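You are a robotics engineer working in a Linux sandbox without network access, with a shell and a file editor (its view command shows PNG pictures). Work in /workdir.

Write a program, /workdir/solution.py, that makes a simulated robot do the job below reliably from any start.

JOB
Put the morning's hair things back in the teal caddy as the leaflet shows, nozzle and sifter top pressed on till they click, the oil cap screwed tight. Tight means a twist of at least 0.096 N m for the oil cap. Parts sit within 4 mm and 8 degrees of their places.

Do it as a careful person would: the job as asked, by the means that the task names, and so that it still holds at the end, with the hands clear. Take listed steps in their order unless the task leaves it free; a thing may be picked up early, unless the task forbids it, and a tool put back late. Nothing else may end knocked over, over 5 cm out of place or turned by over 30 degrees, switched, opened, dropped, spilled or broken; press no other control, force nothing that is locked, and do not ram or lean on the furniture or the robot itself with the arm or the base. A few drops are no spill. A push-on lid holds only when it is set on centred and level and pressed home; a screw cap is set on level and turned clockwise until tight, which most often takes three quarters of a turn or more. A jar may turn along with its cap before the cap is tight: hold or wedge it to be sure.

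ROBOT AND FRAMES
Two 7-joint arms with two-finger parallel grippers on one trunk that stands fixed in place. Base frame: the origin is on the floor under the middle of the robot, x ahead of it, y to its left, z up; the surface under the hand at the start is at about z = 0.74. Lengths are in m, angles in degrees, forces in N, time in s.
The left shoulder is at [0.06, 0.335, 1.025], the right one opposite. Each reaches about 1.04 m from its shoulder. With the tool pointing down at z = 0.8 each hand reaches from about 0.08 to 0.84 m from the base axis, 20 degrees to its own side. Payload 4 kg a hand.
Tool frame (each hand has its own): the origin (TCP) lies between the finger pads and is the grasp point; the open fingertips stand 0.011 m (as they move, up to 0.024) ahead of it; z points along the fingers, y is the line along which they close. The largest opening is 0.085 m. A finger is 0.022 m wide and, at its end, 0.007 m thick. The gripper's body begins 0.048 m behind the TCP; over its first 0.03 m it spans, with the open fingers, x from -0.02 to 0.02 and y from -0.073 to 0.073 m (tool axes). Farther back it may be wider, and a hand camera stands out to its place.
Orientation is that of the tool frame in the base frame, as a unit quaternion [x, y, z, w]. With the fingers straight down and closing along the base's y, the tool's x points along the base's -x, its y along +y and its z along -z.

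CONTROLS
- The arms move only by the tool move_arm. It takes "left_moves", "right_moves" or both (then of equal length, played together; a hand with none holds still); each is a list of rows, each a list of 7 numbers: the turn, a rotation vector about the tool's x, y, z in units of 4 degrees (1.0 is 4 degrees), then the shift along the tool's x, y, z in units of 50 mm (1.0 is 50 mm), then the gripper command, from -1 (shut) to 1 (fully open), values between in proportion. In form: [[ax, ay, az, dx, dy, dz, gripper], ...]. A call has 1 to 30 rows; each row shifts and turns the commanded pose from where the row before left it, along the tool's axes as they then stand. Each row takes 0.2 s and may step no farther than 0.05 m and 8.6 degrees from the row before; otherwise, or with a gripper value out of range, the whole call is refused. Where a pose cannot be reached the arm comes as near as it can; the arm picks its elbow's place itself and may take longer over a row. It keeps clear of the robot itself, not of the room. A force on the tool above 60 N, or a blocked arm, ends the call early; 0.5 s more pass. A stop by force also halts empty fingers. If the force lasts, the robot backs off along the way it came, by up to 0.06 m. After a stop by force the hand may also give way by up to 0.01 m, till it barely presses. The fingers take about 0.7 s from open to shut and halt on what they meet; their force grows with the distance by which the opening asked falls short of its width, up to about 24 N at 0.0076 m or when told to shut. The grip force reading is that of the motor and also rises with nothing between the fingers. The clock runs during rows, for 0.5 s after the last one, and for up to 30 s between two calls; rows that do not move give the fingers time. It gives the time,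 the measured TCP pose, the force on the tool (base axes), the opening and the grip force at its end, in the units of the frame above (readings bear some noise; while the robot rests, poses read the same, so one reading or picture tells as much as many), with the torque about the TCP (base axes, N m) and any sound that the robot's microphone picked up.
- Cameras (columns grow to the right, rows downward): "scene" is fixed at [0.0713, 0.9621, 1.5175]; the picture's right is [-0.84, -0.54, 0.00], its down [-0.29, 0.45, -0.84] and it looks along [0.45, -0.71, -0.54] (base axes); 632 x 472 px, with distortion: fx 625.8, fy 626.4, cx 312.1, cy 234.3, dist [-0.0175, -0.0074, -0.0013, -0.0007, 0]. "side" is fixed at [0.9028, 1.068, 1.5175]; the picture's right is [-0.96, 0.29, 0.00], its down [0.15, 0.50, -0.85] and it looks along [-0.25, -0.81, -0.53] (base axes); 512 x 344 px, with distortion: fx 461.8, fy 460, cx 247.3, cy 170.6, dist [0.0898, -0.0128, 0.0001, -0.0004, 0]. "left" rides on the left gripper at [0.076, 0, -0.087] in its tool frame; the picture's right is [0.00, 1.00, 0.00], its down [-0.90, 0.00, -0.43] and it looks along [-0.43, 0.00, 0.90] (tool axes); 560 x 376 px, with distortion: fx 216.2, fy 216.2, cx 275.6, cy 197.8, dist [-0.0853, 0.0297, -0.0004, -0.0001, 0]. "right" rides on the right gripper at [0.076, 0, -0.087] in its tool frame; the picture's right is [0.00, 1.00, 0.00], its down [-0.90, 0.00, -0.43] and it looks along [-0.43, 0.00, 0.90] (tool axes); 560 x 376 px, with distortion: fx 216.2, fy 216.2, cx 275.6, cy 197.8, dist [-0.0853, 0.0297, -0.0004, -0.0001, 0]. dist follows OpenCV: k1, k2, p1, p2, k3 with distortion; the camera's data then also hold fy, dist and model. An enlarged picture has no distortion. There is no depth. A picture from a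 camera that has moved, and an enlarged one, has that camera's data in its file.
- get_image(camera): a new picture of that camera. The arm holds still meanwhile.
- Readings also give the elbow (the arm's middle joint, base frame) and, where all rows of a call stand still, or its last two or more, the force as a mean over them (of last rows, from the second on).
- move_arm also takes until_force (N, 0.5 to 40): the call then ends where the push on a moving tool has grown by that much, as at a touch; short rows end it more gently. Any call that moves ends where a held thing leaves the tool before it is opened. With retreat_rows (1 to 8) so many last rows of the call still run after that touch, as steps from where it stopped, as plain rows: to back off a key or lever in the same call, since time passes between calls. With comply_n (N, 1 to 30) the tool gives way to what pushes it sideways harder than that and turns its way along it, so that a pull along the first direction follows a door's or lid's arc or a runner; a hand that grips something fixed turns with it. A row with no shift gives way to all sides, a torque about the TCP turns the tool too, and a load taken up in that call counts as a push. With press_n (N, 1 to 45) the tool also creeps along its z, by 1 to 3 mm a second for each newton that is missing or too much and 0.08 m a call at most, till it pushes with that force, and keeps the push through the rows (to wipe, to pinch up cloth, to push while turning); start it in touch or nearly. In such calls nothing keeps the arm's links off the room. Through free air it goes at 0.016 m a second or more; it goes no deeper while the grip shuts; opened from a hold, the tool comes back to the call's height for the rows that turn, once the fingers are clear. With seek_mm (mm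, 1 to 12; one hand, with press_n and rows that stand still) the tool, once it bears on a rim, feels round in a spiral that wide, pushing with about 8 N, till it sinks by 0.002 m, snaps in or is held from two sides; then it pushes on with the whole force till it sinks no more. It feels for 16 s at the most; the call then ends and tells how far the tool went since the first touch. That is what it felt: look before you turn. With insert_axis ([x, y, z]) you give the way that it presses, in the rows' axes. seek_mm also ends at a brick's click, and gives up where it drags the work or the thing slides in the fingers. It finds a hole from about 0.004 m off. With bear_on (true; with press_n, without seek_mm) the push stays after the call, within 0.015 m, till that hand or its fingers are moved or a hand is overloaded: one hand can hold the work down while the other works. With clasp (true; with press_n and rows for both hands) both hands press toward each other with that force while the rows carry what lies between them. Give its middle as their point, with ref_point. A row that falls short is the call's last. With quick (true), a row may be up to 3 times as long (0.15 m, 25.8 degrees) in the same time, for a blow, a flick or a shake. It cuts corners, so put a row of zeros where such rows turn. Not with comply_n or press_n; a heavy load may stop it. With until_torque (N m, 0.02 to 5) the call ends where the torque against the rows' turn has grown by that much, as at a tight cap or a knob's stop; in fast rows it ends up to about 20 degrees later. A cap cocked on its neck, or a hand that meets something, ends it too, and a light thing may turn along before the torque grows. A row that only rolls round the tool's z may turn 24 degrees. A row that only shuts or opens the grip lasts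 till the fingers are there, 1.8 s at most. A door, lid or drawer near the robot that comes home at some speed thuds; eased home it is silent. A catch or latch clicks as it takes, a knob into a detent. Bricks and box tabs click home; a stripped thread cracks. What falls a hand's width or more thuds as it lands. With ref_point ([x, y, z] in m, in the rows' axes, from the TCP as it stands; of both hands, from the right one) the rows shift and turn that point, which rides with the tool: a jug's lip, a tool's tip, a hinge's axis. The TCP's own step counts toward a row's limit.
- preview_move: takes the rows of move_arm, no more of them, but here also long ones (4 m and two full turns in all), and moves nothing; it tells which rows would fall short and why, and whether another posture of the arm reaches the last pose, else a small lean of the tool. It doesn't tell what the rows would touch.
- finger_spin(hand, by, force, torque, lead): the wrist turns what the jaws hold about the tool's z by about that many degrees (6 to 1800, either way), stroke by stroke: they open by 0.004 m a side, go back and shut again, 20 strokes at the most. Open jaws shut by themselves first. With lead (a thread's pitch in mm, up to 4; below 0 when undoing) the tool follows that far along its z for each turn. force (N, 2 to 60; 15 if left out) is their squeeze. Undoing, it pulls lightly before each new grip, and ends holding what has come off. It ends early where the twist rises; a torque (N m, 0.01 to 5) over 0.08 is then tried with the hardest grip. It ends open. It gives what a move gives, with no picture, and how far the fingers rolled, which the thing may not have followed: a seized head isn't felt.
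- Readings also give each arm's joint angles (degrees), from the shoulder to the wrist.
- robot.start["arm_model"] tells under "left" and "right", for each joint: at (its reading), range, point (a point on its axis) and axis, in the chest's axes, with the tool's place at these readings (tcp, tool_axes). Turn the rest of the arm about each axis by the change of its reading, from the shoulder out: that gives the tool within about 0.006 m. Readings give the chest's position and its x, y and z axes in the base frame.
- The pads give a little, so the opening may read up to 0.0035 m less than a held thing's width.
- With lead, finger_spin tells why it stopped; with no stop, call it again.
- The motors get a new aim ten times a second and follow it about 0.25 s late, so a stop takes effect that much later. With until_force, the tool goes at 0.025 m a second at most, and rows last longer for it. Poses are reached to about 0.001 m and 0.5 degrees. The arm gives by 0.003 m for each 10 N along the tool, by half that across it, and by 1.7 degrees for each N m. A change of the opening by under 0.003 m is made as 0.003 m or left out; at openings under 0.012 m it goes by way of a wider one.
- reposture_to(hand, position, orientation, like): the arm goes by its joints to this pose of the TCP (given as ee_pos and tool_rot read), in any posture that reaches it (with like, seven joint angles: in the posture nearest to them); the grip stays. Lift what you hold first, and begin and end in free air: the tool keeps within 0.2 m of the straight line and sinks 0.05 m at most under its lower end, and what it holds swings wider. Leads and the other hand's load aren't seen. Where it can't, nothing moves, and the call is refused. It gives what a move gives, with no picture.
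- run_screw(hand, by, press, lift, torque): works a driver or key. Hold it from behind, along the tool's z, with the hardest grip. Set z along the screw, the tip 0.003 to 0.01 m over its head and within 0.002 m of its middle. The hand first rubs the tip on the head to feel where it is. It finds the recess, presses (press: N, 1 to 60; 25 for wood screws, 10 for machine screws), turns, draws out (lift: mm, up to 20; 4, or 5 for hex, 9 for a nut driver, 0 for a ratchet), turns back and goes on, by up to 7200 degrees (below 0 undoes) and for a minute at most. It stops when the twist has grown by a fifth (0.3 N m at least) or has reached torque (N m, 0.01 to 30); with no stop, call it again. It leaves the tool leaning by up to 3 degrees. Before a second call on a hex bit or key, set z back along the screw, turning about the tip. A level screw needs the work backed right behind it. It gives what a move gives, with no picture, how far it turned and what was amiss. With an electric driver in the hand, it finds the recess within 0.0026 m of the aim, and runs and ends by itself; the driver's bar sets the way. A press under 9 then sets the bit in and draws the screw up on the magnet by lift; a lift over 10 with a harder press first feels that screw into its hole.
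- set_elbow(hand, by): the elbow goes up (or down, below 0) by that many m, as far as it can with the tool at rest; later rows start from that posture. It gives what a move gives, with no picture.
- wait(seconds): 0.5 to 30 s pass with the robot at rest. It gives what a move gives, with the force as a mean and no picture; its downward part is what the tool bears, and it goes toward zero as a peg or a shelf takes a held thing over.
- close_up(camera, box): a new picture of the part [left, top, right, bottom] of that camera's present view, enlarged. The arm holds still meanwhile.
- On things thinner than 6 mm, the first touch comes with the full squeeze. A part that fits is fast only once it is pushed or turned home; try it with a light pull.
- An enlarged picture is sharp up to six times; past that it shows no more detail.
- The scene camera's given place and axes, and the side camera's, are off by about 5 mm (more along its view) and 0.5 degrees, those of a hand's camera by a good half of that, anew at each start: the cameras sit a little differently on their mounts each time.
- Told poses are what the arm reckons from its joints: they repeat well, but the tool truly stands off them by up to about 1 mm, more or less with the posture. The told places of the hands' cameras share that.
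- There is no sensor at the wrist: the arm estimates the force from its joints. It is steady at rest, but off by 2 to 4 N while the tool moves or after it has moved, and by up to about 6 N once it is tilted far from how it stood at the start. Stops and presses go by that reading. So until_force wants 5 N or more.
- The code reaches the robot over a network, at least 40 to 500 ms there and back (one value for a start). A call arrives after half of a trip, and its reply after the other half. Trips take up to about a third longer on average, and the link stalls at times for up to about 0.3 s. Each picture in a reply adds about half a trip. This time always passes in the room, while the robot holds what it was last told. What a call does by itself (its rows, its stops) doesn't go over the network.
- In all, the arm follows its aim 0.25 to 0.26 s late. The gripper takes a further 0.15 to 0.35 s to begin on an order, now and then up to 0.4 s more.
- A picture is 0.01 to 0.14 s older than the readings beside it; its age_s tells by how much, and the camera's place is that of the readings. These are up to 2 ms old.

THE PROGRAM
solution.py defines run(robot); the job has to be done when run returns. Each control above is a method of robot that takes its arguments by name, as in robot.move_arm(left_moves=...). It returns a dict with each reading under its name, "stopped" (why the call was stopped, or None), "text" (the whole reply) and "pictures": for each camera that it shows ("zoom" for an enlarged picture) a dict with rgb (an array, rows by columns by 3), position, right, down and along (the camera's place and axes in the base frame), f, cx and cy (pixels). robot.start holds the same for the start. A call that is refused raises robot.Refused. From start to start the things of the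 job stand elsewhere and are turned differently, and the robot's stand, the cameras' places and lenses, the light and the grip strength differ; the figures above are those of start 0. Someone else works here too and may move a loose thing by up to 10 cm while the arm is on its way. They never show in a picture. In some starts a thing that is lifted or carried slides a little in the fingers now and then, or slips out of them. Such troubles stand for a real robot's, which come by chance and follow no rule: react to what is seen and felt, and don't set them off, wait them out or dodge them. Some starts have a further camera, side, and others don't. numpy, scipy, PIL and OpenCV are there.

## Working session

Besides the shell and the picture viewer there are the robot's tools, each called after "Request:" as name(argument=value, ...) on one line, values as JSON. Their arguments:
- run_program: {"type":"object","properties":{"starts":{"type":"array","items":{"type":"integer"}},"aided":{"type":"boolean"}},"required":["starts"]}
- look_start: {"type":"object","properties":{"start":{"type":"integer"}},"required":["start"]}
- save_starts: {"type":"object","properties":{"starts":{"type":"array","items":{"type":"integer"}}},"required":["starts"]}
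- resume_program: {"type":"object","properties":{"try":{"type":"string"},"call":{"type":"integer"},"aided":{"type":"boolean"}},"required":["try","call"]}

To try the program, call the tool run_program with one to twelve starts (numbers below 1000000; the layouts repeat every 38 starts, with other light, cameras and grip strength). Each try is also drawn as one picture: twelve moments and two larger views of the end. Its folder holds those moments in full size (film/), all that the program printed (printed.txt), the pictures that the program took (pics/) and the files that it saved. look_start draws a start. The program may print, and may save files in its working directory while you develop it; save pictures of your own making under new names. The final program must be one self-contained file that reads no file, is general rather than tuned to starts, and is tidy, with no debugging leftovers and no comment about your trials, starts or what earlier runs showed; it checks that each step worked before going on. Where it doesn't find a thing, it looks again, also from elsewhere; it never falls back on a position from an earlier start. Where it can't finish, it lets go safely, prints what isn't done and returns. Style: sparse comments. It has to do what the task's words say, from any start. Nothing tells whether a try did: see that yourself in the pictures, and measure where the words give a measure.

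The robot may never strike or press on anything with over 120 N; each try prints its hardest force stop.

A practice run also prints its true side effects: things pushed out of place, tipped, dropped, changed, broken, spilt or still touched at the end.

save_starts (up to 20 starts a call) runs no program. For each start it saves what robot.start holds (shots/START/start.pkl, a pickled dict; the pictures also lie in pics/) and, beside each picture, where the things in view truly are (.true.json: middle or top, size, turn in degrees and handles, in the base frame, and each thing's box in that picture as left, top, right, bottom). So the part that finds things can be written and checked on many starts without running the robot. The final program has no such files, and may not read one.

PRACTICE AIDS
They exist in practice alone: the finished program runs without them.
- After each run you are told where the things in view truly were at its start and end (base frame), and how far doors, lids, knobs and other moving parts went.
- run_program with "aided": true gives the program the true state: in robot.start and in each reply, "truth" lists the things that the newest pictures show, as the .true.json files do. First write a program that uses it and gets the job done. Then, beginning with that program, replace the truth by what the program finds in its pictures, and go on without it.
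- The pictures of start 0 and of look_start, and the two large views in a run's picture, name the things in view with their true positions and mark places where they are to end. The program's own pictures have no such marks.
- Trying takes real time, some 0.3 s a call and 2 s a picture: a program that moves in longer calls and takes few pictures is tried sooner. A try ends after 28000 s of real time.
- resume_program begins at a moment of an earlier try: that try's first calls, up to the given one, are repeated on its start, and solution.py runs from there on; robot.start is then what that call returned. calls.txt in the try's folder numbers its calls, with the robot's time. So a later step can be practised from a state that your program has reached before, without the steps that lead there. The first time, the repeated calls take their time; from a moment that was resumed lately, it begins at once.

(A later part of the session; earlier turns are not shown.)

```bash
cd /workdir && cat src/e_plan.py
```

```text
# ---------------------------------------------------------------- planning

class Planner:
    """Knows what stands where, and chooses grips, viewpoints and paths that keep clear of it."""

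    def __init__(self, arms):
        self.arms, self.shunned = arms, []
        self.caddy, self.board, self.items = catalogue()
        self.surveyed, self.extent = False, np.array([[400, 0, 0], [600, 0, 0]])
        self.fences = self.stand_ins(740, -370, 2000) + [(pose(at=(700, 0, TABLE)), np.array([450, 900, 135]), 0)]

    def stand_ins(self, back, right, left):
        """Boxes for what surrounds the things: the leaning leaflet, the wall and the rollers."""
        leaflet = pose((0, 20, 0), (back, 0, TABLE)) @ pose(at=(100, 0, 140))
        wall = min(right - 100, -470, self.arms[1].pose[Y, 3] - 110)
        return [(leaflet, np.array([100, 1500, 145]), 0),
                (pose(at=(500, wall - 100, 1000)), np.array([1000, 100, 1000]), 0),
                (pose(at=(700, left + 300, TABLE)), np.array([250, 300, 64]), 0)]

    def fence_in(self, *things):
        """Take the table to be free as far out as these things stand."""
        points = np.vstack([self.extent, *(apply(thing.pose, thing.points) for thing in things)])
        self.surveyed, self.extent = True, np.array([points.min(0), points.max(0)])
        self.fences = self.stand_ins(points[:, X].max() + 10, points[:, Y].min(), points[:, Y].max() + 55)

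    def other(self, arm):
        return self.arms[arm is self.arms[0]]

    def ground(self, points):
        if self.board.local is None:
            return TABLE
        flat = np.concatenate([points[..., :2], np.full_like(points[..., 2:], TABLE)], -1)
        return TABLE + 6 * (box_distance(flat, self.board.boxes()[0]) < 6)

    def room(self, arm, centres, radii, skip=()):
        """Each sphere's distance from the things and the other arm, and its height over the table."""
        boxes = self.fences + [box for thing in (self.caddy, *self.items) if thing.local is not None
                               and thing is not arm.held and thing not in skip for box in thing.boxes()]
        gap = np.min([box_distance(centres, box) for box in boxes], 0)
        if self.other(arm) not in skip:
            others, sizes = self.other(arm).spheres(load=False)
            squares = np.sum(centres ** 2, -1)[..., None] + np.sum(others ** 2, -1) - 2 * centres @ others.T
            gap = np.minimum(gap, np.min(np.sqrt(np.abs(squares)) - sizes * 1.3, -1))
        return gap - radii, centres[..., Z] - radii - self.ground(centres)

    def rate(self, arm, tools, opening=None, skip=(), load=True, cost=0):
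        """Add the cost of each tool pose: infinite where it is out of reach or touches something."""
        cost = cost + np.zeros(len(tools))
        for failed in (tool for hand, tool in self.shunned if hand is arm):
            cost += 60 * np.exp(-np.dot((1 / 100, 1 / 20), apart(failed, tools)))
        open_ = np.flatnonzero(np.isfinite(cost))
        if len(open_):
            joints = arm.natural(tools[open_])
            cost[open_] += arm.strain(joints)
            joints, open_ = joints[np.isfinite(cost[open_])], open_[np.isfinite(cost[open_])]
        if len(open_):
            gap, height = (values.min(-1) for values in
                           self.room(arm, *arm.spheres(joints, opening, tools[open_], load), skip))
            cost[open_] += np.where((gap > 2) & (height > 0.4), (np.maximum(0, 25 - gap) / 7) ** 2, np.inf)
        return cost

    def rate_grips(self, arm, thing, tools, grips, lift, cost):
        """The cost of gripping at these poses, of backing off from them and of lifting straight up."""
        skip = thing, self.other(arm), *(item for item in self.items if item.base is thing or item is thing.parent)
        return np.max([self.rate(arm, poses, grips.width + 2 * PLAY, skip, False, cost) for poses in (
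            tools, tools @ along(Z, -grips.back), along(Z, lift) @ tools)], 0)

    def rate_pick(self, arm, thing, T):
        grips = thing.grips_at(T)
        tools = T @ grips.poses
        steep = np.where(tools[:, Z, Z] < -0.78, grips.cost + (tools[:, Z, Y] / 0.1) ** 2, np.inf)
        return self.rate_grips(arm, thing, tools, grips, self.lift(thing, T), steep)

    def lift(self, thing, T):
        return 25 + thing.depth * (norm(T[:3, 3] - thing.seat[:3, 3]) < thing.depth + 10)

    def rate_place(self, arm, thing):
        """For each top grip, the cost of the best way to bring the thing to its seat."""
        grips = thing.top
        cost = self.rate_grips(arm, thing, thing.seat @ grips.poses, grips, thing.depth + HOVER, grips.cost)
        alike = (grips.pitch[:, None] == grips.pitch) & ((grips.spin[:, None] - grips.spin) % thing.symmetry == 0)
        return np.where(alike, cost, np.inf).min(1)

    def choose_pick(self, thing, T, places=None):
        """The hand and grip that get the thing home most easily: at once, by a handover, or by setting it down."""
        places = places or {arm: self.rate_place(arm, thing) for arm in self.arms}
        grips, options = thing.grips_at(T), []
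        for arm in self.arms:
            onward = places[arm] if grips is thing.top else places[self.other(arm)].min()
            cost = self.rate_pick(arm, thing, T) + np.minimum(onward if thing.facing_known else np.inf, DETOUR)
            cost += np.abs(np.nan_to_num(arm.natural(T @ grips.poses)[:, 6]) - arm.joints[6]) / 150
            options.append((cost.min() - arm.side * T[Y, 3] / 150, arm, cost.argmin()))
        cost, arm, k = min(options, key=lambda option: option[0])
        return cost, arm, grips, grips.poses[k]

    def choose_seat(self, arm, thing):
        """The turn on its seat with which the held thing is best brought home, or None."""
        spins = np.arange(0, 360, thing.symmetry)
        tools = thing.seat @ about(Z, spins) @ inv(thing.local)
        cost = self.rate_grips(arm, thing, tools, thing.top, thing.depth + HOVER, 0)
        cost += np.abs(np.nan_to_num(arm.natural(tools)[:, 6]) - arm.joints[6]) / 100
        return spins[cost.argmin()] if np.isfinite(cost.min()) else None

    def choose_stand(self, arm, thing, rest, fall):
        """Where and how turned to set the held thing down, so that it is easy to go on from there."""
        x, y = grid(np.arange(400, 640, 30), np.arange(-300, 360, 30))
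        spots = pose(at=np.c_[x, y, np.zeros(len(x))])
        spots = spots[np.argsort(np.hypot(x - 470, y - np.clip(self.caddy.pose[Y, 3], -50, 100)))]
        places, options = {hand: self.rate_place(hand, thing) for hand in self.arms}, []
        for spin in np.arange(0, 360, 30):
            poses = spots @ about(Z, spin) @ rest
            skin = apply(poses, thing.skin)
            free = self.room(arm, skin, 0, [self.other(arm)])[0].min(1) > 30
            free &= box_distance(skin, self.board.boxes()[0]).min(1) > 20
            poses = poses[free & (skin[..., X].min(1) > 335)][:20]
            tools = along(Z, fall) @ poses @ inv(thing.local)
            cost = self.rate_grips(arm, thing, tools, arm.grips, 25, np.arange(len(poses)) / 4)
            if np.isfinite(cost).any():
                T = poses[cost.argmin()]
                options.append((cost.min() + min(self.choose_pick(thing, T, places)[0], 3 * DETOUR), T))
        if not options:
            raise Trouble(f'there is no room to set the {thing.name} down')
        return min(options, key=lambda option: option[0])[1]

    def choose_handover(self, giver, thing):
        """The giver's pose and the taker's grip for passing the thing from a side grip to a top grip, or None."""
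        taker, grips = self.other(giver), thing.top
        hand, holding = hand_spheres(grips.width + 2 * PLAY), hand_spheres(giver.opening)
        gaps = norm(apply(thing.local @ grips.poses, hand[:, :3])[:, :, None] - holding[:, :3], axis=-1)
        gaps = (gaps - hand[:, 3, None] - holding[:, 3]).min((1, 2))
        onward = self.rate_place(taker, thing) + np.where(gaps > 1, (np.maximum(0, 12 - gaps) / 3) ** 2, np.inf)
        tilt, heading, roll, x, y, z = grid((30, 50, 70, 90), (50, 90, 130), range(0, 360, 20),
                                            (450, 530), (-90, 0, 90), (860, 920, 1000))
        tools = pose(at=np.c_[x, y, z]) @ about(Z, -giver.side * heading) @ about(Y, 180 - tilt) @ about(Z, roll)
        # A low place well over the table is best, in case the thing slips.
        nearest = apply(tools @ thing.local, thing.skin)[..., X].min(1)
        own = self.rate(giver, tools, skip=[taker], cost=(z - 860) / 30 + np.maximum(0, 460 - nearest) / 30)
        own = self.rate(giver, tools @ along(Z, -120), 85, [taker], False, own)
        options = []
        for k in np.argsort(onward)[:6]:
            takes = tools @ thing.local @ grips.poses[k]
            cost = own + onward[k]
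            for back in (0, grips.back):
                cost = self.rate(taker, takes @ along(Z, -back), 85, [thing, giver], False, cost)
            options.append((cost.min(), tools[cost.argmin()], grips.poses[k]))
        cost, tool, grip = min(options, key=lambda option: option[0])
        return (tool, grip) if np.isfinite(cost) else None

    def choose_view(self, arm, point, distance, liking):
        """A tool pose from which the camera sees the point. liking: a cost from the rays and the joint angles."""
        spin, pitch, ahead, aside, farther = grid(np.arange(0, 360, 20), (-25, 0, 25), (2, 16), (-30, 0, 30), (1, 1.3, 1.7))
        tools = about(Z, spin) @ about(Y, 180 + pitch)
        rays = np.c_[-np.tan(np.radians(ahead)), np.tan(np.radians(aside)), np.ones(len(spin))]
        rays = (tools[:, :3, :3] @ rays[..., None])[..., 0] / norm(rays, axis=1, keepdims=True)
        tools[:, :3, 3] = point - distance * farther[:, None] * rays - tools[:, :3, :3] @ arm.lens[:3, 3]
        joints = np.nan_to_num(arm.natural(tools))
        cost = liking(rays, joints) + 8 * (farther - 1) + np.abs(joints - arm.joints).max(1) / 100
        cost = self.rate(arm, tools, cost=cost + 10 * (tools[:, X, 3] < 300))
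        return cost.min(), tools[cost.argmin()]

    def choose_arc(self, thing):
        """The hand, its first grip and the angle for the longest easy clockwise stroke about the thing's axis."""
        grips, options = thing.top, []
        for arm in self.arms:
            tools = thing.seat @ grips.poses
            cost, rolls = self.rate_grips(arm, thing, tools, grips, 0, grips.cost), arm.natural(tools)[:, 6]
            for pitch in np.unique(grips.pitch):
                ring = np.flatnonzero(grips.pitch == pitch)[::-1]
                for first, length in zip(*grid(range(len(ring)), range(4, 15))):
                    arc = np.take(ring, range(first, first + length), mode='wrap')
                    if np.abs(np.diff(rolls[arc])).max() < 60:
                        options.append((cost[arc].max() + 100 / length, arm, arc))
        cost, arm, arc = min(options, key=lambda option: option[0], default=(np.inf, None, None))
        if np.isinf(cost):
            raise Trouble(f'neither hand can turn the {thing.name}')
        return arm, grips.poses[arc[0]], 15 * (len(arc) - 1)

    def route(self, arm, goal, opening):
        """Joint angles, row by row, for a way up, across and down to the goal."""
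        def raised(tool, height, reach):
            tool = along(Z, max(0, height - tool[Z, 3])) @ tool
            wrist = apply(tool, [arm.wrist])[0] - arm.shoulder
            beyond = 1 - np.sqrt(max(reach ** 2 - wrist[Z] ** 2, 200 ** 2)) / norm(wrist[:2])
            return pose(at=-max(0, beyond) * wrist * [1, 1, 0]) @ tool

        distance, angle = apart(arm.aim, goal)
        near = distance < 130 and angle < 30
        level = min(max(arm.aim[Z, 3], goal[Z, 3]), 960) if near or arm.held else 905
        best = -np.inf, None
        for rise, reach in [(-400, 800)] * int(near or arm.held is not None) + [(r, 722) for r in (0, 30, 60, 100, 150)] + [
                (r, reach) for reach in (650, 560) for r in (0, 50, 100, 160, 220)]:
            stops = arm.natural(np.array([arm.aim, raised(arm.aim, level + rise, reach),
                                          raised(goal, level + rise, reach), goal]))
            stops[0] = np.where(np.isnan(stops[0]), arm.joints, stops[0])
            if np.isnan(stops).any():
                continue
            for k, like in (0, arm.joints), (1, stops[0]), (2, stops[3]):
                stops[k, 6] = like[6] + wrap(stops[k, 6] - like[6])
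            joints = self.sampled(arm, stops, 20, 5)
            tools = arm.forward(joints)[0]
            gap = np.minimum(*self.room(arm, *arm.spheres(joints, max(arm.opening, opening))))
            gone = np.r_[0, np.cumsum(np.dot((1, 2), apart(tools[:-1], tools[1:])))][:, None]
            needed = np.minimum(np.minimum(gap[0] + gone / 4, gap[-1] + (gone[-1] - gone) / 4), 25) - 3
            margin = min(np.min(gap - needed), -10 if np.isinf(arm.strain(stops[1:3])).any() else np.inf)
            if margin > best[0]:
                best = margin, stops
            if best[0] > 0:
                break
        if best[0] < -14:
            raise Trouble(f'there is no clear way for the {arm.name} hand')
        return self.sampled(arm, best[1], 30 if arm.held else 42, 7.6)

    @staticmethod
    def sampled(arm, stops, stride, turn):
        """Evenly spaced postures from stop to stop."""
        path = [stops[:1]]
        for a, b in zip(stops, stops[1:]):
            shares = np.linspace(0, 1, 13)
            tools = arm.forward(a + np.outer(shares, b - a))[0]
            distance, angle = apart(tools[:-1], tools[1:])
            gone = np.r_[0, np.cumsum(np.maximum(distance / stride, angle / turn))]
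            marks = np.linspace(0, gone[-1], int(gone[-1] + 0.95) + 1)[1:]
            path.append(a + np.outer(np.interp(marks, gone, shares), b - a))
        return np.vstack(path)
```

```bash
cd /workdir && cat src/f_job.py
```

```text
# ---------------------------------------------------------------- the job

class Job(Planner):
    def __init__(self, robot):
        super().__init__([Arm(robot, 'left'), Arm(robot, 'right')])
        self.robot = robot
        pictures = robot.start['pictures']
        self.fixed = [name for name in pictures if name not in ('left', 'right')]
        self.first = {name: View(picture, Camera(0.5 if name in self.fixed else 0.15), self.spheres())
                      for name, picture in pictures.items()}
        for arm in self.arms:
            arm.lens = inv(arm.pose) @ self.first[arm.name].told
        self.views = list(self.first.values())

    def spheres(self):
        centres, radii = zip(*(arm.spheres(load=False) for arm in self.arms))
        return np.vstack(centres), np.hstack(radii)

    def around(self, thing):
        return [(other, other.pose) for other in (self.caddy, *self.items)
                if other is not thing and other.local is not None]

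    # Moving about

    def travel(self, arm, goal, opening=None):
        """Go to a pose through free air, with the other arm out of the way."""
        self.park(self.other(arm))
        self.drive(arm, goal, opening)

    def park(self, arm):
        if arm.away > 20:
            joints = arm.natural(pose((0, 180, 0), arm.home))
            joints[6] = np.clip(arm.joints[6], -120, 120)
            self.drive(arm, arm.forward(joints)[0])

    def drive(self, arm, goal, opening=None):
        opening = arm.asked if opening is None else min(opening, 85)
        try:
            for _ in range(3):
                planned, arm.asked = self.route(arm, goal, opening), opening
                if self.play(arm, planned[1:]):
                    break
                arm.raise_elbow()
            arm.go(goal, 2.5)
        except Trouble:
            self.shunned.append((arm, goal))
            raise
        if abs(arm.opening - opening) > 3 and not arm.held:
            arm.grip(opening)

    def play(self, arm, planned):
        """Follow a route, lifting the elbow where it would stray; returns whether all of it was in reach."""
        least = 0
        while len(planned):
            tools, pivots, _ = arm.forward(planned)
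            joints = arm.follow(tools)
            links = self.room(arm, *arm.spheres(joints))[0][:, -14:].min(1)
            drift = norm(arm.forward(joints)[1][:, 3] - pivots[:, 3], axis=1)
            fine = (drift < 70) | ((drift < 125) & (links > 25) & np.isfinite(arm.strain(joints)))
            count = len(tools) if fine.all() else max(fine.argmin(), least)
            if least and links[:count].min() < min(0, links[0] - 5):
                arm.untwist()
                return False
            if count:
                arm.move(tools[:count])
                if arm.stopped:
                    raise Trouble(f'the {arm.name} arm was stopped on its way')
                if arm.fell_short:
                    return False
            planned, least = planned[count:], 5
            if len(planned):
                arm.raise_elbow()
        return True

    # Looking

    def look(self, name, points=None):
        """A picture from a camera, enlarged to the given points if there are any."""
        first, arm = self.first[name], next((arm for arm in self.arms if arm.name == name), None)
        if points is None:
            picture = self.robot.get_image(camera=name)['pictures'][name]
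        else:
            lens = copy(first)
            lens.told = arm.pose @ arm.lens if arm else first.told
            pixels = np.clip(lens.project(points), 0, lens.size)
            half = lens.size * np.clip(np.max(np.ptp(pixels, axis=0) / lens.size) * 0.55, 0.11, 0.5)
            centre = np.clip((pixels.min(0) + pixels.max(0)) / 2, half, lens.size - half)
            box = [int(value) for value in (*centre - half, *centre + half)]
            picture = self.robot.close_up(camera=name, box=box)['pictures']['zoom']
        if arm:
            arm.pose = from_axes([picture[key] for key in ('right', 'down', 'along')], picture['position']) @ inv(arm.lens)
        return View(picture, first.camera, self.spheres())

    def look_at(self, name, thing, margin=12):
        points = apply(thing.pose, thing.skin if thing in self.items else thing.points)
        return self.look(name, np.vstack([points + way * margin for way in (*np.eye(3), *-np.eye(3))]))

    def look_from(self, point, distance, liking=lambda rays, joints: 0, arms=None):
        """Bring a hand's camera to bear on a point; returns that hand."""
        options = [(*self.choose_view(arm, point, distance, liking), arm) for arm in arms or self.arms if not arm.held]
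        cost, tool, arm = min(options, key=lambda option: option[0] - option[2].side * point[Y] / 100)
        if np.isinf(cost):
            raise Trouble('no camera can be brought to bear')
        self.travel(arm, tool, 85)
        return arm

    def sweep(self, point):
        """Enlarged pictures of the table around a point."""
        arm = self.look_from(point, 380)
        return [self.look(arm.name), self.look(arm.name, point + 170 * np.vstack([np.eye(3)[:2], -np.eye(3)[:2]]))]

    def search(self, thing, views, near=None):
        """Find a thing in these pictures, or else in new ones from all over the table."""
        spots = [np.array([x, y, TABLE]) for x in (450, 720) for y in (-400, -130, 130, 400)]
        near = self.caddy.centre if near is None and thing is not self.caddy else near
        if near is not None:
            spots = [np.r_[near[:2], TABLE]] + sorted(spots, key=lambda point: norm(point - near))
        for point in spots + [None]:
            score, T = spot(views, thing, self.possible(thing))
            if score > (0.3 if point is not None else 0.2):
                self.found(thing, T)
                return views
            if point is not None:
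                thing.lost, views = True, views + self.sweep(point)
        raise Trouble(f'the {thing.name} was not found')

    def found(self, thing, T):
        if thing is self.caddy and thing.local is not None and T[:3, X] @ thing.pose[:3, X] < 0:
            T = T @ about(Z, 180)
        thing.base, thing.local, thing.lost = None, T, False
        if thing in self.items:
            thing.facing_known = not thing.printed

    def possible(self, thing):
        def allowed(T):
            centre = (T @ thing.middle)[:3, 3]
            taken = any(norm(centre - other.centre) < 18 for other, _ in self.around(thing) if not other.lost)
            if self.board.local is not None and thing in self.items:
                beyond = min(box_distance(np.r_[centre[:2], TABLE + 3], under.boxes()[0])
                             for under in (self.board, self.caddy))
                raised = apply(T, thing.points)[:, Z].min() > TABLE + 3
                taken |= beyond > 8 if raised else beyond < -2 and thing.colour is not None
            return on_table(T) and not taken and (centre[X] < self.extent[1, X] + 110 or not self.surveyed)
        return allowed

    def calibrate(self):
        """Find the caddy, and by looking at it from several sides, how each camera sits on its mount."""
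        caddy = self.caddy
        self.views = self.search(caddy, self.views)
        close = []
        for arm in sorted(self.arms, key=lambda arm: arm.side * caddy.pose[Y, 3]):
            for k, roll in enumerate(np.sign(arm.joints[6]) * np.array([125, 45, -45, -125])):
                self.look_from(caddy.centre, 330, lambda rays, joints: ((joints[:, 6] - roll) / 25) ** 2 + sum(
                    3 * np.exp(-angle_between(rays, caddy.centre - view.eye) / 20)
                    for view in close if view.camera is self.first[arm.name].camera), [arm])
                self.views.append(self.look(arm.name))
                close.append(self.look_at(arm.name, caddy, 8))
        for arm in self.arms:
            self.park(arm)
        close += [self.look_at(name, caddy, 40) for name in self.fixed]
        start = climb(self.views, caddy, caddy.pose)[1]
        trials = [[fit([view], caddy, climb([view], caddy, start @ about(Z, flip))[1], (5, 5, 2, 0.4, 0.4, 2))
                   for view in close] for flip in (0, 180)]
        matches = np.array([[edge_match([view], caddy, T) for view, T in zip(close, poses)] for poses in trials])
        flip = matches.sum(1).argmax()
        corners = np.transpose(grid((-120, 0, 120), (-70, 70), (14, 50)))
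        seen = [(view, view.project(apply(T, corners))) for view, T, match in zip(close, trials[flip], matches[flip])
                if match > 0.6 * np.median(matches[flip])]

        def misses(x):
            caddy.pose = start @ about(Z, 180 * flip) @ pose((0, 0, x[2]), (x[0], x[1], 0))
            for first, error in zip(self.first.values(), x[3:].reshape(-1, 6)):
                first.camera.mount = pose(0.35 * error[:3], 3.5 * error[3:])
            return np.r_[x[3:], np.ravel([(view.project(apply(caddy.pose, corners)) - pixels)
                                          / view.scale(caddy.centre) for view, pixels in seen])]

        misses(least_squares(misses, np.zeros(3 + 6 * len(self.first)), loss='soft_l1').x)

    def survey(self):
        for y in (-230, 280):
            self.views += self.sweep(np.array([620, y, TABLE]))
        for thing in self.board, *self.items:
            self.views = self.search(thing, self.views)
        self.fence_in(self.caddy, self.board, *self.items)

    def notice(self, views):
        """Catch up with loose things that are no longer where they were."""
        for thing in self.caddy, *self.items:
            if thing.base is None and sum(evidence(view, thing, thing.pose)[1] for view in views) > 0.4:
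                old, allowed = support(views, thing, thing.pose), self.possible(thing)
                if old < 0.25:
                    score, T = spot(views, thing, lambda T: allowed(T) and norm(T[:3, 3] - thing.pose[:3, 3]) < 140)
                    if score > max(0.33, old + 0.2) and norm((T @ thing.middle)[:3, 3] - thing.centre) > 20:
                        self.found(thing, T)

    def find_again(self, thing):
        near = thing.centre
        views = self.sweep(np.r_[near[:2], TABLE]) + [self.look(name) for name in self.fixed]
        if thing is self.caddy:
            self.search(thing, views, near)
            thing.pose = fit(views[1:], thing, thing.pose, (3, 3, 0.3, 0.01, 0.01, 2), others=self.around(thing))
            return
        if norm((near - thing.seat[:3, 3])[:2]) < 30:
            thing.pose = pose(at=thing.seat[:3, 3]) @ upright(thing.pose * [1, 1, 1, 0])
            if self.height_in_seat(thing, [self.look_at(name, thing, 20) for name in self.watchers()], 0.5) is not None:
                self.settle(thing)
                return
        self.search(thing, views, near)

    def watchers(self):
        """The fixed cameras, and that of the hand that has last been sent out."""
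        return [max(self.arms, key=lambda arm: arm.away).name, *self.fixed]

    def measure(self, thing, views):
        """Fit the thing to close pictures, trying the other ways in which it may rest there unless it fits well."""
        others = self.around(thing)

        def fitted(T):
            turn = 12 if thing.step else 3 * (thing.grips_at(T) is thing.side) + 0.01
            trials = [(T, (3, 3, 0.4, 0.15, 0.15, turn), 0), (T, (3, 3, 3, 3, 3, turn), 0.1)]
            T = best_fit(views, thing, trials, pose(at=(T @ thing.middle)[:3, 3]), others)
            return min(edge_match([view], thing, T, others) for view in views), T

        colour, T = climb(views, thing, thing.pose)
        match, T = fitted(T)
        place = pose(at=(*thing.centre[:2], apply(thing.pose, thing.points)[:, Z].min() - TABLE))
        rivals = []
        if thing.step == 360:
            heading = np.degrees(np.arctan2(-T[X, Z], T[Y, Z]))
            rivals += [place @ about(Z, heading + way) @ rests[0] for rests in thing.rests for way in (0, 180)]
        if match < 0.7 and colour < 0.8:
            rivals += [place @ rest for rests in thing.rests[:2] for rest in rests[::4]]
        for score, rival in sorted((climb(views, thing, rival) for rival in rivals), key=lambda pair: -pair[0])[:3]:
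            better, rival = fitted(rival) if score > colour - 0.1 else (0, None)
            if better > match + 0.08:
                match, T = better, rival
                thing.facing_known = not thing.printed
        colour = support(views, thing, T)
        if colour < 0.2 or match < (0.25 if colour > 0.55 else 0.4):
            thing.lost = True
            raise Trouble(f'the {thing.name} is not where it was thought to be')
        thing.pose = T

    def read_label(self, bottle, views):
        """Turn the bottle's frame so that its labels are on its front and back."""
        x, z = np.meshgrid(np.arange(-12, 12.5), np.arange(37, 71))
        votes = 0
        for view, quarter in product(views, range(4)):
            T = bottle.pose @ about(Z, 90 * quarter)
            points = apply(T, np.c_[x.ravel(), np.full(x.size, -20.2), z.ravel()])
            facing = np.cos(np.radians(angle_between(-T[:3, Y], view.eye - points.mean(0))))
            seen = view.visible(points, self.around(bottle))
            if facing > 0.25 and seen.mean() > 0.6 and view.scale(bottle.centre) > 1.5:
                green = view.at(view.smooth, view.project(points))[:, 1].reshape(x.shape)
                detail = np.abs(green - cv2.GaussianBlur(green, (0, 0), 3)).ravel()[seen].mean()
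                votes += (-1) ** quarter * facing * np.clip(np.log(detail / 0.035), -1, 1)
        bottle.pose = bottle.pose @ about(Z, 90 * (votes < 0))
        bottle.facing_known = abs(votes) > 0.2

    def read_print(self, shaker, views):
        """Turn the shaker's frame so that its flower is at the front, or else its least seen side."""
        angles = np.arange(0, 360, 2)
        spin, z = grid(angles, np.arange(57, 77.5))
        outward = np.c_[np.sin(np.radians(spin)), -np.cos(np.radians(spin)), np.zeros(len(z))]
        points = apply(shaker.pose, 21 * outward + np.outer(z, (0, 0, 1)))
        ink, weight = np.zeros((2, len(z)))
        for view in views:
            facing = np.cos(np.radians(angle_between(outward @ shaker.pose[:3, :3].T, view.eye - points)))
            seen = (facing > 0.2) & view.visible(points, self.around(shaker))
            red, green, _ = (view.at(view.rgb, view.project(points)) / view.camera.white + 10).T
            share = seen * (facing - 0.2) * min(view.scale(shaker.centre), 2) ** 2
            ink, weight = ink + share * np.clip((red / green - 1.12) / 0.12, 0, 1), weight + share
        ink, weight = (values.reshape(len(angles), -1).mean(1) for values in (ink / (weight + 0.005), weight))
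        peak = angles[gaussian_filter1d(ink, 6, mode='wrap').argmax()]
        offsets = wrap(angles - peak)
        near = np.abs(offsets) < 29
        found = ink[near].mean() > 0.2
        shaker.facing_known = found and weight[near].min() > 0.25
< truncated lines 281-385 >
...- grips.width) > 4:
            thing.lost = not thing.placed
            raise Trouble(f'the fingers did not close on the {thing.name}')
        arm.grips, arm.width = grips, arm.opening

    def take(self, arm, thing):
        """From now on the thing rides between the pads, which have centred it."""
        thing.ride_on(arm)
        arm.held = thing
        thing.local = along(Y, -apply(thing.local, [(0, 0, np.clip(inv(thing.local)[Z, 3], 0, thing.height))])[0, Y]) @ thing.local

    def pick(self, thing):
        arm, grips, grip = self.inspect(thing)
        lift = self.lift(thing, thing.pose)
        self.close_on(arm, thing, grips, grip)
        self.take(arm, thing)
        gripped = arm.aim
        arm.move(along(Z, [4, lift]) @ gripped, 15)
        if self.measure_held(arm, self.views_of_held(arm)) > 8:
            arm.feel(gripped, 6)
            self.release(arm)
            thing.lost = True
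            raise Trouble(f'the {thing.name} slid in the fingers')

    def release(self, arm):
        width, back = arm.grips.width, arm.grips.back
        if arm.held:
            arm.let_go()
        arm.grip(width + 2 * PLAY)
        arm.move([arm.aim @ along(Z, -8), arm.aim @ along(Z, -back)], 25)

    def set_down(self, arm):
        thing = arm.held
        self.measure_held(arm, self.views_of_held(arm))
        # Of the ways in which it can rest, take the one that keeps the tool most nearly upright.
        rests = np.vstack([rests[0] @ about(Z, np.arange(0, 360, thing.step or 5)) for rests in thing.rests])
        rest = rests[(rests @ inv(thing.local))[:, Z, Z].argmin()]
        # Where the fingers stand out below it, it has to fall the last bit.
        hand = hand_spheres(arm.opening)
        fall = max(0, TABLE + 2 - np.min(apply(rest @ inv(thing.local), hand[:, :3])[:, Z] - hand[:, 3]))
        T = self.choose_stand(arm, thing, rest, fall)
        self.travel(arm, along(Z, 25 + fall) @ T @ inv(thing.local))
        self.measure_held(arm, self.views_of_held(arm))
        arm.feel(along(Z, fall or -3) @ T @ inv(thing.local), 6)
        self.release(arm)
        thing.pose = T

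    def hand_over(self, giver, tool, grip):
        thing, taker = giver.held, self.other(giver)
        self.travel(giver, tool)
        views = self.views_of_held(giver)
        self.measure_held(giver, views)
        self.drive(taker, thing.pose @ grip @ along(Z, -thing.top.back), max(thing.top.width + 2 * PLAY, 50))
        views = [views[0], self.look_at(taker.name, thing)]
        thing.pose = best_fit(views, thing, [(thing.pose, (1.5, 1.5, 1.5, 0.7, 0.7, 0.7), 0),
                                             (thing.pose, (3, 3, 3, 3, 3, 8), 0.15)])
        if edge_match(views[1:], thing, thing.pose) < 0.25:
            thing.lost = True
            raise Trouble(f'the {thing.name} is not held as it was thought to be')
        self.close_on(taker, thing, thing.top, grip)
        giver.held = None
        self.take(taker, thing)
        giver.grip(giver.grips.width + 40)
        giver.move([giver.aim @ along(Z, -70)], 25)
        taker.rest()
        taker.check_hold()
        views = [self.look_at(arm.name, thing) for arm in (giver, taker)]
        thing.pose = fit(views, thing, thing.pose, (2, 0.7, 2, 1, 2, 1), taker.pose)
        giver.move([giver.aim @ along(Z, -50)], 25)
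        self.park(giver)

    def insert(self, arm, spin):
        thing = arm.held

        def tool(height):
            return along(Z, height) @ upright(thing.seat) @ about(Z, spin) @ inv(thing.local)

        self.travel(arm, tool(thing.depth + HOVER))
        for height in HOVER, 8:
            arm.go(tool(thing.depth + height))
            mouth = apply(thing.seat, np.transpose(grid((-45, 45), (-45, 45), (thing.snug,))))
            foot = apply(thing.pose, thing.skin[thing.skin[:, Z] < 90])
            views = self.views_of_held(arm, self.look(arm.name, np.vstack([mouth, foot])))
            self.measure_seat(thing, views)
            self.measure_held(arm, views)
        arm.heard = ''
        if not self.lower(arm, tool(0)):
            arm.move([tool(thing.depth + HOVER)], 15)
            raise Trouble(f'the {thing.name} did not go in')
        height = max(thing.pose[Z, 3] - thing.seat[Z, 3], 0) if thing.joint and not arm.clicked else 0
        self.release(arm)
        thing.pose = upright(thing.seat) @ about(Z, spin) @ along(Z, height)
        self.settle(thing)
        thing.fast |= thing.joint == 'click' and arm.clicked
        self.check_seated(arm, thing)

    @staticmethod
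    def lower(arm, tool):
        """Bring the held thing down on its seat, where the tool will be at this pose; returns whether it went in."""
        thing = arm.held

        def short():
            return arm.pose[Z, 3] - tool[Z, 3]

        # A screw cap that catches on the nozzle is tried a little to each side; the rest feel round on the rim.
        asides = [about(Z, a) @ along(X, r) @ about(Z, -a) for r in (1.3, 2.6) for a in range(0, 360, 60)]
        for aside in [np.eye(4)] + asides * (thing.joint == 'screw'):
            arm.go(aside @ along(Z, thing.snug + 4) @ tool, 0.5)
            arm.feel(aside @ along(Z, -2) @ tool, 7, 6)
            if short() < thing.snug - 3:
                break
        if thing.joint == 'click':
            if not arm.clicked:
                arm.press(26, 3 * (short() > 4))
            return arm.clicked or short() < thing.snug - 2
        if short() > 4 and thing.joint is None:
            arm.press(10, 3)
        for _ in range(3):
            if 4 < short() < thing.snug - 3:
                arm.feel(along(Z, -short() - 2) @ arm.aim, 10, 6)
        return short() < (thing.snug - 3 if thing.joint else 4)

    @staticmethod
    def settle(thing):
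        thing.ride_on(thing.parent)
        thing.lost, thing.placed, thing.fast = False, True, thing.joint is None

    def height_in_seat(self, thing, views, least):
        """How far over its seat the thing is, or None if the pictures do not show it there."""
        others = self.around(thing)
        T = fit(views, thing, thing.pose, (0.7, 0.7, 3 if thing.joint else 1, 0.7, 0.7, 1.5), thing.pose, others)
        shown = max(edge_match([view], thing, T, others) for view in views) > least
        return T[Z, 3] - thing.seat[Z, 3] if shown and norm((T - thing.seat)[:2, 3]) < 4 else None

    def check_seated(self, arm, thing):
        views = [self.look_at(arm.name, thing, 20)]
        height = self.height_in_seat(thing, views, 0.4)
        if height is None:
            height = self.height_in_seat(thing, views + [self.look_at(name, thing, 20) for name in self.fixed], 0.3)
        if height is None:
            thing.ride_on(None)
            thing.lost, thing.placed = True, False
            raise Trouble(f'the {thing.name} does not sit in its place')
        return height

    def true_up(self, thing):
        """Check which way a thing in the caddy faces, and set that right."""
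        for _ in range(5):
            self.find_front(thing) if thing.printed else self.measure_turn(thing)
            error = wrap(turn_of(inv(thing.seat) @ thing.pose)[Z], thing.symmetry)
            if abs(error) < 3.5 or not thing.facing_known:
                thing.pose = thing.seat
                return
            if not thing.swivels:
                thing.placed = False
                thing.ride_on(None)
                raise Trouble(f'the {thing.name} faces the wrong way')
            grips, turns = thing.top, about(Z, np.linspace(0, np.clip(-error, -60, 60), 5))
            costs = {arm: np.max([self.rate_grips(arm, thing, T @ grips.poses, grips, 0, grips.cost)
                                  for T in thing.pose @ turns], 0) for arm in self.arms}
            arm = min(costs, key=lambda arm: costs[arm].min())
            grip = grips.poses[costs[arm].argmin()]
            self.travel(arm, thing.pose @ grip @ along(Z, -grips.back), 70)
            self.measure_seat(thing, [self.look_at(arm.name, thing, 45)])
            self.close_on(arm, thing, grips, grip)
            arm.move(thing.pose @ turns @ grip)
            self.release(arm)
            thing.pose = thing.pose @ turns[-1]
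        raise Trouble(f'the {thing.name} could not be turned to the front')

    def press_home(self, thing):
        """Press on a push-on part's top with shut fingers."""
        grips = thing.top
        tools = (pose(at=thing.seat[:3, 3]) @ along(Z, thing.height) @ about(Z, grips.spin)
                 @ about(Y, 180 + grips.pitch) @ along(Z, -fingertip(0)))
        costs = {arm: self.rate(arm, along(Z, 30) @ tools, 0, [self.other(arm)], cost=grips.cost) for arm in self.arms}
        arm = min(costs, key=lambda arm: costs[arm].min())
        tool = tools[costs[arm].argmin()]
        self.travel(arm, along(Z, 45) @ tool, 70)
        self.check_seated(arm, thing)
        arm.grip(0)
        arm.heard = ''
        arm.feel(along(Z, -2) @ tool)
        arm.press(34)
        arm.move([along(Z, 45) @ tool], 20)
        arm.grip(70)
        thing.fast = self.check_seated(arm, thing) < 1.5 or arm.clicked
        if not thing.fast:
            raise Trouble(f'the {thing.name} did not click')

    def screw(self, cap):
        """Turn the cap clockwise, stroke by stroke, until it bears a twist well over the one asked for."""
        arm, grip, span = self.choose_arc(cap)
        self.travel(arm, cap.seat @ grip @ along(Z, -cap.top.back), 60)
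        self.measure_seat(cap, [self.look_at(arm.name, cap, 45)])
        sunk, width = np.clip(-self.check_seated(arm, cap), 0, 5), cap.top.width
        seat, firm, slack = upright(cap.seat), 0, []

        def stroke(angles):
            return seat @ along(Z, -np.minimum(sunk + angles * THREAD / 360, 5.5)) @ about(Z, -angles) @ grip

        arm.asked = width + 2 * PLAY
        arm.feel(stroke(0))
        for _ in range(2400 // span):
            arm.go(stroke(0), 1.2)
            slack.append(arm.torque[Z])
            arm.grip(firm)
            if abs(arm.opening - width) > 4:
                raise Trouble('the fingers did not close on the oil cap')
            if arm.squeeze > 30:
                firm = width - 6.7
                arm.grip(firm)
            arm.move(stroke(np.linspace(0, span - 15, span // 8)[1:]), until_torque=0.2)
            gone, twists = wrap(-turn_of(arm.pose @ inv(stroke(0)))[Z] - 120) + 120, []
            if arm.stopped or sunk >= 5:
                for more in 7, 14, 21:
                    arm.move([stroke(gone + more)])
                    twists.append(arm.torque[Z])
                gone += more
            arm.grip(width + 2 * PLAY)
            slack.append(arm.torque[Z])
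            sunk = min(sunk + gone * THREAD / 360, 5)
            if twists and np.mean(twists) - np.mean(slack) > 1.6 * TIGHT and sunk > 3:
                break
            arm.move(seat @ along(Z, -sunk) @ about(Z, np.linspace(-gone, 0, int(gone / 8) + 2)[1:]) @ grip)
        else:
            raise Trouble('the oil cap did not get tight')
        arm.move([arm.aim @ along(Z, -cap.top.back)], 25)
        cap.pose = cap.seat @ along(Z, -5)
        if self.check_seated(arm, cap) > -2:
            raise Trouble('the oil cap has not run down its thread')
        cap.fast = True

    def advance(self, thing):
        """Do the next thing that brings an item nearer to its place; returns whether it is there."""
        arm = next((arm for arm in self.arms if arm.held), None)
        if thing.lost and arm:
            self.set_down(arm)
        elif self.caddy.lost or thing.lost:
            self.find_again(self.caddy if self.caddy.lost else thing)
        elif thing.placed and thing.fast:
            if thing.printed or thing.swivels:
                self.true_up(thing)
            elif thing.joint and thing.parent.swivels:
                self.true_up(thing.parent)
            return True
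        elif thing.placed:
            self.screw(thing) if thing.joint == 'screw' else self.press_home(thing)
        elif arm is None:
            self.pick(thing)
        elif arm.grips is thing.top:
            spin = self.choose_seat(arm, thing) if thing.facing_known else None
            self.set_down(arm) if spin is None else self.insert(arm, spin)
        else:
            handover = self.choose_handover(arm, thing)
            self.hand_over(arm, *handover) if handover else self.set_down(arm)
        return False

    def recover(self):
        """Open the empty hands and draw them back, and lift a held thing off whatever it has met."""
        for arm in sorted(self.arms, key=lambda arm: bool(arm.held)):
            if arm.held:
                if arm.force[Z] > 4:
                    arm.move([along(Z, 25) @ arm.aim], 15)
                self.measure_held(arm, self.views_of_held(arm))
            elif arm.away > 60:
                arm.grip(max(arm.opening + 14, 40))
                arm.move([arm.aim @ along(Z, -60)], 20)

    def put(self, thing):
        for attempt in range(10):
            try:
                if attempt:
                    self.recover()
                if any(self.advance(thing) for _ in range(12)):
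                    return
            except (Trouble, self.robot.Refused) as trouble:
                print(f'Trouble: {trouble}.')
        raise Trouble(f'the {thing.name} could not be put back')

    def lay_aside(self, arm):
        """Get a held thing onto the table in any way."""
        try:
            self.set_down(arm)
        except Trouble:
            if arm.held:
                arm.feel(along(Z, TABLE - arm.aim[Z, 3]) @ arm.aim)
                self.release(arm)

    def withdraw(self):
        self.recover()
        for arm in sorted(self.arms, key=lambda arm: not arm.held):
            if arm.held:
                self.lay_aside(arm)
            self.park(arm)

    def review(self):
        """A last look at everything that has been put back."""
        caddy = self.caddy
        self.look_from(caddy.centre + [0, 0, 50], 330)
        views = [self.look_at(name, caddy, 110) for name in self.watchers()]
        caddy.pose = fit(views, caddy, caddy.pose, (2, 2, 0.3, 0.01, 0.01, 1), others=self.around(caddy))
        for thing in self.items:
            covered = any(item.parent is thing.parent and item.joint == 'screw' for item in self.items)
            if not (covered and thing.joint == 'click') and self.height_in_seat(thing, views, 0.25) is None:
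                thing.placed = False

    def do(self):
        self.calibrate()
        self.survey()
        for thing in self.items:
            self.put(thing)
        self.review()


def run(robot):
    job = Job(robot)
    for step in job.do, job.withdraw:
        try:
            step()
        except (Trouble, robot.Refused) as trouble:
            print(f'Giving up: {trouble}.')
    undone = [item.name for item in job.items if not (item.placed and item.fast)]
    print('Not done: ' + ', '.join(undone) + '.' if undone else 'Everything is back in the caddy.')
```

```bash
cd /workdir && cat dev/dbg.py dev/solution_dbg.py; cat dev/lg.sh dev/tr.sh dev/sv.sh build.sh dev/ed.py
```

```text
"""Debug wrapper: logs calls, saves overlays and job snapshots, compares with truth when aided."""
import sys, os, time, pickle, functools, traceback
sys.path[:0] = ['/workdir/dev', '/workdir']
import numpy as np, cv2
import main as M
from main import *
N={'caddy':'hair care caddy','wooden rest':'wooden rest','oil bottle':'coconut oil bottle','nozzle':'dripper nozzle','oil cap':'oil cap','powder shaker':'powder shaker','sifter top':'sifter top','hair band jar':'hair band jar','hairbrush':'small hairbrush','comb':'wide-tooth comb'}
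np.set_printoptions(precision=1, suppress=True, linewidth=200)
S = dict(depth=0, t=0, call=0, truth={}, ov=0, job=None, log=None, snap=0)
def log(*a):
    if S['log']:
        print('%6.1f c%-3d' % (S['t'], S['call']), '  ' * S['depth'], *a, file=S['log'], flush=True)
def note_truth(r):
    t = r.get('truth')
    if isinstance(t, dict): t = t.get('things', t)
    for x in t or []:
        if isinstance(x, dict): S['truth'][x['name']] = dict(x, at=S['t'])
class Proxy:
    def __init__(s, robot):
        s._r = robot; s.start = robot.start; s.Refused = robot.Refused; note_truth(robot.start)
    def __getattr__(s, name):
        if name.startswith('_'): raise AttributeError(name)
        f = getattr(s._r, name)
        def call(**k):
            S['call'] += 1
            d = ' '.join(f'{a}={len(v) if a.endswith("moves") else np.round(v,2).tolist() if not isinstance(v,str) else v}' for a, v in k.items())
            try: r = f(**k)
            except Exception as e:
                log('!!', name, d, 'REFUSED', e); raise
            S['t'] = r.get('time_s', S['t']); note_truth(r)
            h = 'left' if 'left_moves' in k or k.get('hand') == 'left' else 'right' if 'right_moves' in k or k.get('hand') == 'right' else None
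            x = ''
            if h: x = f"-> {1000*np.array(r[h+'_ee_pos'])} o={1000*r[h+'_opening']:.1f} F={np.array(r[h+'_force'])} Tz={r[h+'_wrist_torque'][2]:.2f} q={np.round(r[h+'_joint angles']).astype(int)}"
            extra = [l for l in r.get('text', '').split('\n') if l.strip() and not l.startswith(('time_s', 'left_', 'right_', 'chest', 'truth'))]
            log('>', name, d, x, ('STOP ' + str(r['stopped'])) if r.get('stopped') else '', '|'.join(extra)[:300] if name not in ('get_image', 'close_up') else '')
            return r
        return call
def err(th):
    tr = S['truth'].get(N[th.name])
    if tr is None or th.local is None: return ''
    T = th.pose; c = apply(T, [(th.points.min(0) + th.points.max(0)) / 2])[0]
    ye = wrap(np.degrees(np.arctan2(T[1, 0], T[0, 0])) - tr['yaw'], 360 if th.name in('caddy','powder shaker') else 180 if th.step == 90 else th.step) if th.step or th.name == 'powder shaker' else 0
    return f"[{th.name} at {c} err {c - 1000*np.array(tr['centre'])} yaw_err {ye:.1f} tilt {angle_between(T[:3,2],np.array([0,0,1.])):.1f}/{tr['tilt']} age {S['t']-tr['at']:.0f}]"
def draw(view, thing, T, im, colour, others=(), k=1):
    try: _, px, _ = view.outline(thing, T, others)
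    except Exception: return
    for u, v in px[::2]: cv2.circle(im, (int((u + .5) * k * 8 - 4), int((v + .5) * k * 8 - 4)), 7, colour, -1, cv2.LINE_AA, 3)
def overlay(tag, views, items):
    ims = []
    for v in views[:4]:
        im = np.ascontiguousarray(v.rgb[..., ::-1]).copy()
        for th, T, col, others in items: draw(v, th, T, im, col, others)
        ims.append(cv2.resize(im, (int(im.shape[1] * 376 / im.shape[0]), 376)))
    S['ov'] += 1; name = 'ov/%03d_%s.jpg' % (S['ov'], tag.replace(' ', '_'))
    cv2.imwrite(name, np.hstack(ims)); return name
def _vstate(s):
    d = dict(s.__dict__); d.pop('smooth'); d['masks'] = {}; d['rgb'] = cv2.imencode('.png', s.rgb)[1]; d['clear'] = np.packbits(s.clear); return d
def _vset(s, d):
    s.__dict__.update(d); s.rgb = cv2.imdecode(d['rgb'], 1); s.clear = np.unpackbits(d['clear'])[:s.rgb.shape[0]*s.rgb.shape[1]].reshape(s.rgb.shape[:2]) > 0
    s.smooth = cv2.GaussianBlur(np.log(s.rgb.astype(np.float32) + 25), (0, 0), 0.8)
View.__getstate__, View.__setstate__ = _vstate, _vset
View.__copy__ = lambda s: (lambda n: (n.__dict__.update(s.__dict__), n)[1])(object.__new__(View))
Arm.__getstate__ = lambda s: {k: v for k, v in s.__dict__.items() if k != 'robot'}
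def snap(tag, job, args, keep=False):
    S['snap'] += 1; name = 'snap/%03d_%s.pkl' % (S['snap'], tag)
    state = {k: v for k, v in job.__dict__.items() if k != 'robot' and (keep or k not in ('views',))}
    try: pickle.dump((state, args, S['truth']), open(name, 'wb'))
    except Exception as e: return 'nosnap'
    return name
def load(name):
    state, args, truth = pickle.load(open(name, 'rb')); job = object.__new__(Job); job.__dict__.update(state); S['truth'] = truth; S['job'] = job
    caddy, board, items = catalogue(); job.__dict__.setdefault('shunned', [])
    for old, new in zip((job.caddy, job.board, *job.items), (caddy, board, *items)):
        keep = {k: v for k, v in old.__dict__.items() if k in ('base', 'local', 'lost', 'parent', 'placed', 'fast', 'facing_known')}
        for arm in job.arms:
            for g in ('top', 'side', 'under'):
                if getattr(arm, 'grips', 0) is getattr(old, g, None): arm.grips = getattr(new, g)
        old.__dict__.update(new.__dict__); old.__dict__.update(keep)
    if not hasattr(job, 'surveyed'): job.surveyed, job.extent = True, np.array([[400, 0, 0], [job.back, 0, 0]])
    for arm in job.arms: arm.home = np.array([330, 340 * arm.side, 1150])
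    for n, v in job.first.items(): v.camera.noise = 0.15 if n in ('left', 'right') else 0.5
    return job, args
def short(a):
    if isinstance(a, (Thing, Arm)): return a.name
    if isinstance(a, np.ndarray): return str(a[:3, 3] if a.shape == (4, 4) else a if a.size < 8 else a.shape)
    if isinstance(a, (tuple, list)): return '(' + ','.join(map(short, a[:5])) + ')'
    if isinstance(a, (float, np.floating)): return '%.2f' % a
    return str(a) if isinstance(a, (int, str, bool, type(None), np.integer, np.bool_)) else type(a).__name__
def traced(cls, name, snapped):
    f = getattr(cls, name)
    @functools.wraps(f)
    def g(self, *a, **k):
        if name.startswith('choose') and S.get('inplan'): return f(self, *a, **k)
        s = snap(name, self, a, name in ('survey', 'search', 'find_front')) if snapped else ''
        log(name, *map(short, a), s); S['depth'] += 1; t0 = time.process_time()
        if name.startswith('choose'): S['inplan'] = True
        try: r = f(self, *a, **k)
        except Exception as e:
            log('raised', type(e).__name__, e); raise
        finally:
            S['depth'] -= 1
            if name.startswith('choose'): S['inplan'] = False
        things = [x for x in a if isinstance(x, Thing)] + [x.held for x in a if isinstance(x, Arm) and x.held]
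        if name in ('calibrate', 'measure_seat'): things = [self.caddy] + [t.parent for t in things if t.parent is not self.caddy]
        if name == 'survey':
            for th in (self.caddy, self.board, *self.items): log('  ', err(th))
            for i in range(0, len(self.views), 4):
                overlay('survey', self.views[i:i+4], [(th, th.pose, (0, 0, 255), ()) for th in (self.caddy, self.board, *self.items)])
        if name == 'calibrate':
            for n, v in self.first.items(): log('  mount', n, turn_of(v.camera.mount).round(2).tolist(), v.camera.mount[:3, 3])
        if r is not None or things: log('=', name, short(r), 'cpu %.1f' % (time.process_time() - t0), *([] if name.startswith('choose') else map(err, things)))
        return r
    setattr(cls, name, g)
def install():
    if S.get('done'): return
    S['done'] = True
    quiet = {'spheres','around','look','look_at','possible','other','ground','room','rate','rate_grips','rate_pick','rate_place','lift','sampled','play','found','watchers','settle','height_in_seat','views_of_held','fence_in','stand_ins','park','travel','route','choose_view'}
    for cls in (Planner, Job):
        for name, f in list(vars(cls).items()):
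            if callable(f) and not isinstance(f, staticmethod) and not name.startswith('_') and name not in quiet:
                traced(cls, name, name.startswith(('measure', 'read_', 'choose', 'check', 'notice', 'survey')))
    route = Planner.route
    def r2(self, *a):
        try: return route(self, *a)
        except Trouble:
            log('route failed', snap('route', self, a)); raise
    Planner.route = r2
    fit0 = M.fit
    def fit2(views, thing, T, spread, axes=None, others=()):
        R = fit0(views, thing, T, spread, axes, others)
        n = overlay(thing.name, views, [(thing, T, (255, 128, 0), others), (thing, R, (0, 0, 255), others)])
        D = inv(T @ thing.middle) @ R @ thing.middle
        log('fit', thing.name, 'moved', D[:3, 3], turn_of(D), 'match', [round(float(edge_match([v], thing, R, others)), 2) for v in views], n)
        return R
    M.fit = fit2
def run(robot):
    for d in ('ov', 'snap'): os.makedirs(d, exist_ok=True)
    S.update(depth=0, t=0, call=0, truth={}, ov=0, snap=0, log=open('log.txt', 'w'))
    install(); t0 = time.time()
    try: M.run(Proxy(robot))
    except Exception:
        log(traceback.format_exc()); print(traceback.format_exc().strip().split('\n')[-1] if 'Trouble' in traceback.format_exc()[-200:] else traceback.format_exc()[-500:])
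    print('sim %.0f s, real %.0f s, calls %d' % (S['t'], time.time() - t0, S['call']))
def resume(robot, name):
    for d in ('ov', 'snap'): os.makedirs(d, exist_ok=True)
    S.update(depth=0, t=0, call=0, truth={}, ov=0, snap=0, log=open('log.txt', 'w'))
    install(); job, args = load(name); job.robot = Proxy(robot)
    job.views = getattr(job, 'views', [])
    for arm in job.arms: arm.robot = job.robot
    return job, args
import sys
sys.path.insert(0, '/workdir/dev')
from dbg import run
#!/bin/sh
# usage: lg.sh TRY from_call to_call [all]
f=/workdir/runs/$1/log.txt
sed -E 's/ (left|right) joints allow a turn[^]]*\]//; s/; the commanded pose (is now the measured one|now lies on the row.s line, as far along as the tool got)//g; s/\|stopped in row.*//; s/stopped in row ([0-9]+) \((left|right) hand\): /r\1 /; s/the force on the tool changed by as much as was asked/touch/; s/snap\///; s/ cpu [0-9.]+//; s/ age 0//; s/ +/ /g; s/\[ /[/g; s/move_arm //; s/_moves//; s/ov\///; s/\.(jpg|pkl)//' $f | awk -v a=$2 -v b=$3 '{c=substr($2,2)+0; if ($2 ~ /^c[0-9]+$/ && c>=a && c<=b) print}' | uniq | if [ -z "$4" ]; then grep -vE ' (= )?(take|advance|close_on|release|measure_held|measure_seat|look_from|sweep|notice|drive|pick|inspect|recover) |> (close_up|get_image)|fit caddy|c[0-9]+ (measure|check_seated|choose_seat) ' | sed -E 's/ Tz=[-0-9.]+//'; else cat; fi | cut -d' ' -f3- | cut -c1-200
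#!/bin/sh
# usage: tr.sh TRY before after : log around each trouble
for c in $(grep "raised" /workdir/runs/$1/log.txt | awk '{print substr($2,2)}' | uniq); do echo "-- $1 c$c"; sh /workdir/dev/lg.sh $1 $((c-${2:-8})) $((c+${3:-0})); done
#!/bin/sh
# survey errors per run
for d in /workdir/runs/$1*; do echo -n "$(basename $d): "; grep -E '^ *[0-9.]+ c[0-9]+ +\[' $d/log.txt | sed -E 's/.* \[([a-z ]+) at .* err (\[[^]]*\]) yaw_err ([-0-9.]+) tilt ([0-9.]+)\/([0-9]+).*/\1\2\3 /; s/(oil|powder|hair band|wooden) //; s/ +/ /g; s/\[ /[/; s/\.[0-9]?//g; s/-0/0/g' | tr -d '\n'; echo; done
cat /workdir/src/[a-z]_*.py > /workdir/dev/main.py
def sub(f, a, b):
    s=open(f).read(); assert s.count(a)==1, (f, a, s.count(a)); open(f,'w').write(s.replace(a,b))
def between(f, a, b, new):
    s=open(f).read(); assert s.count(a)==1, (f, a, s.count(a)); i=s.index(a); j=s.index(b, i+1) if b else len(s); open(f,'w').write(s[:i]+new+s[j:])
A,B,C,D,E,F=['/workdir/src/'+n for n in ('a_geometry.py','b_vision.py','c_arm.py','d_things.py','e_plan.py','f_job.py')]
```

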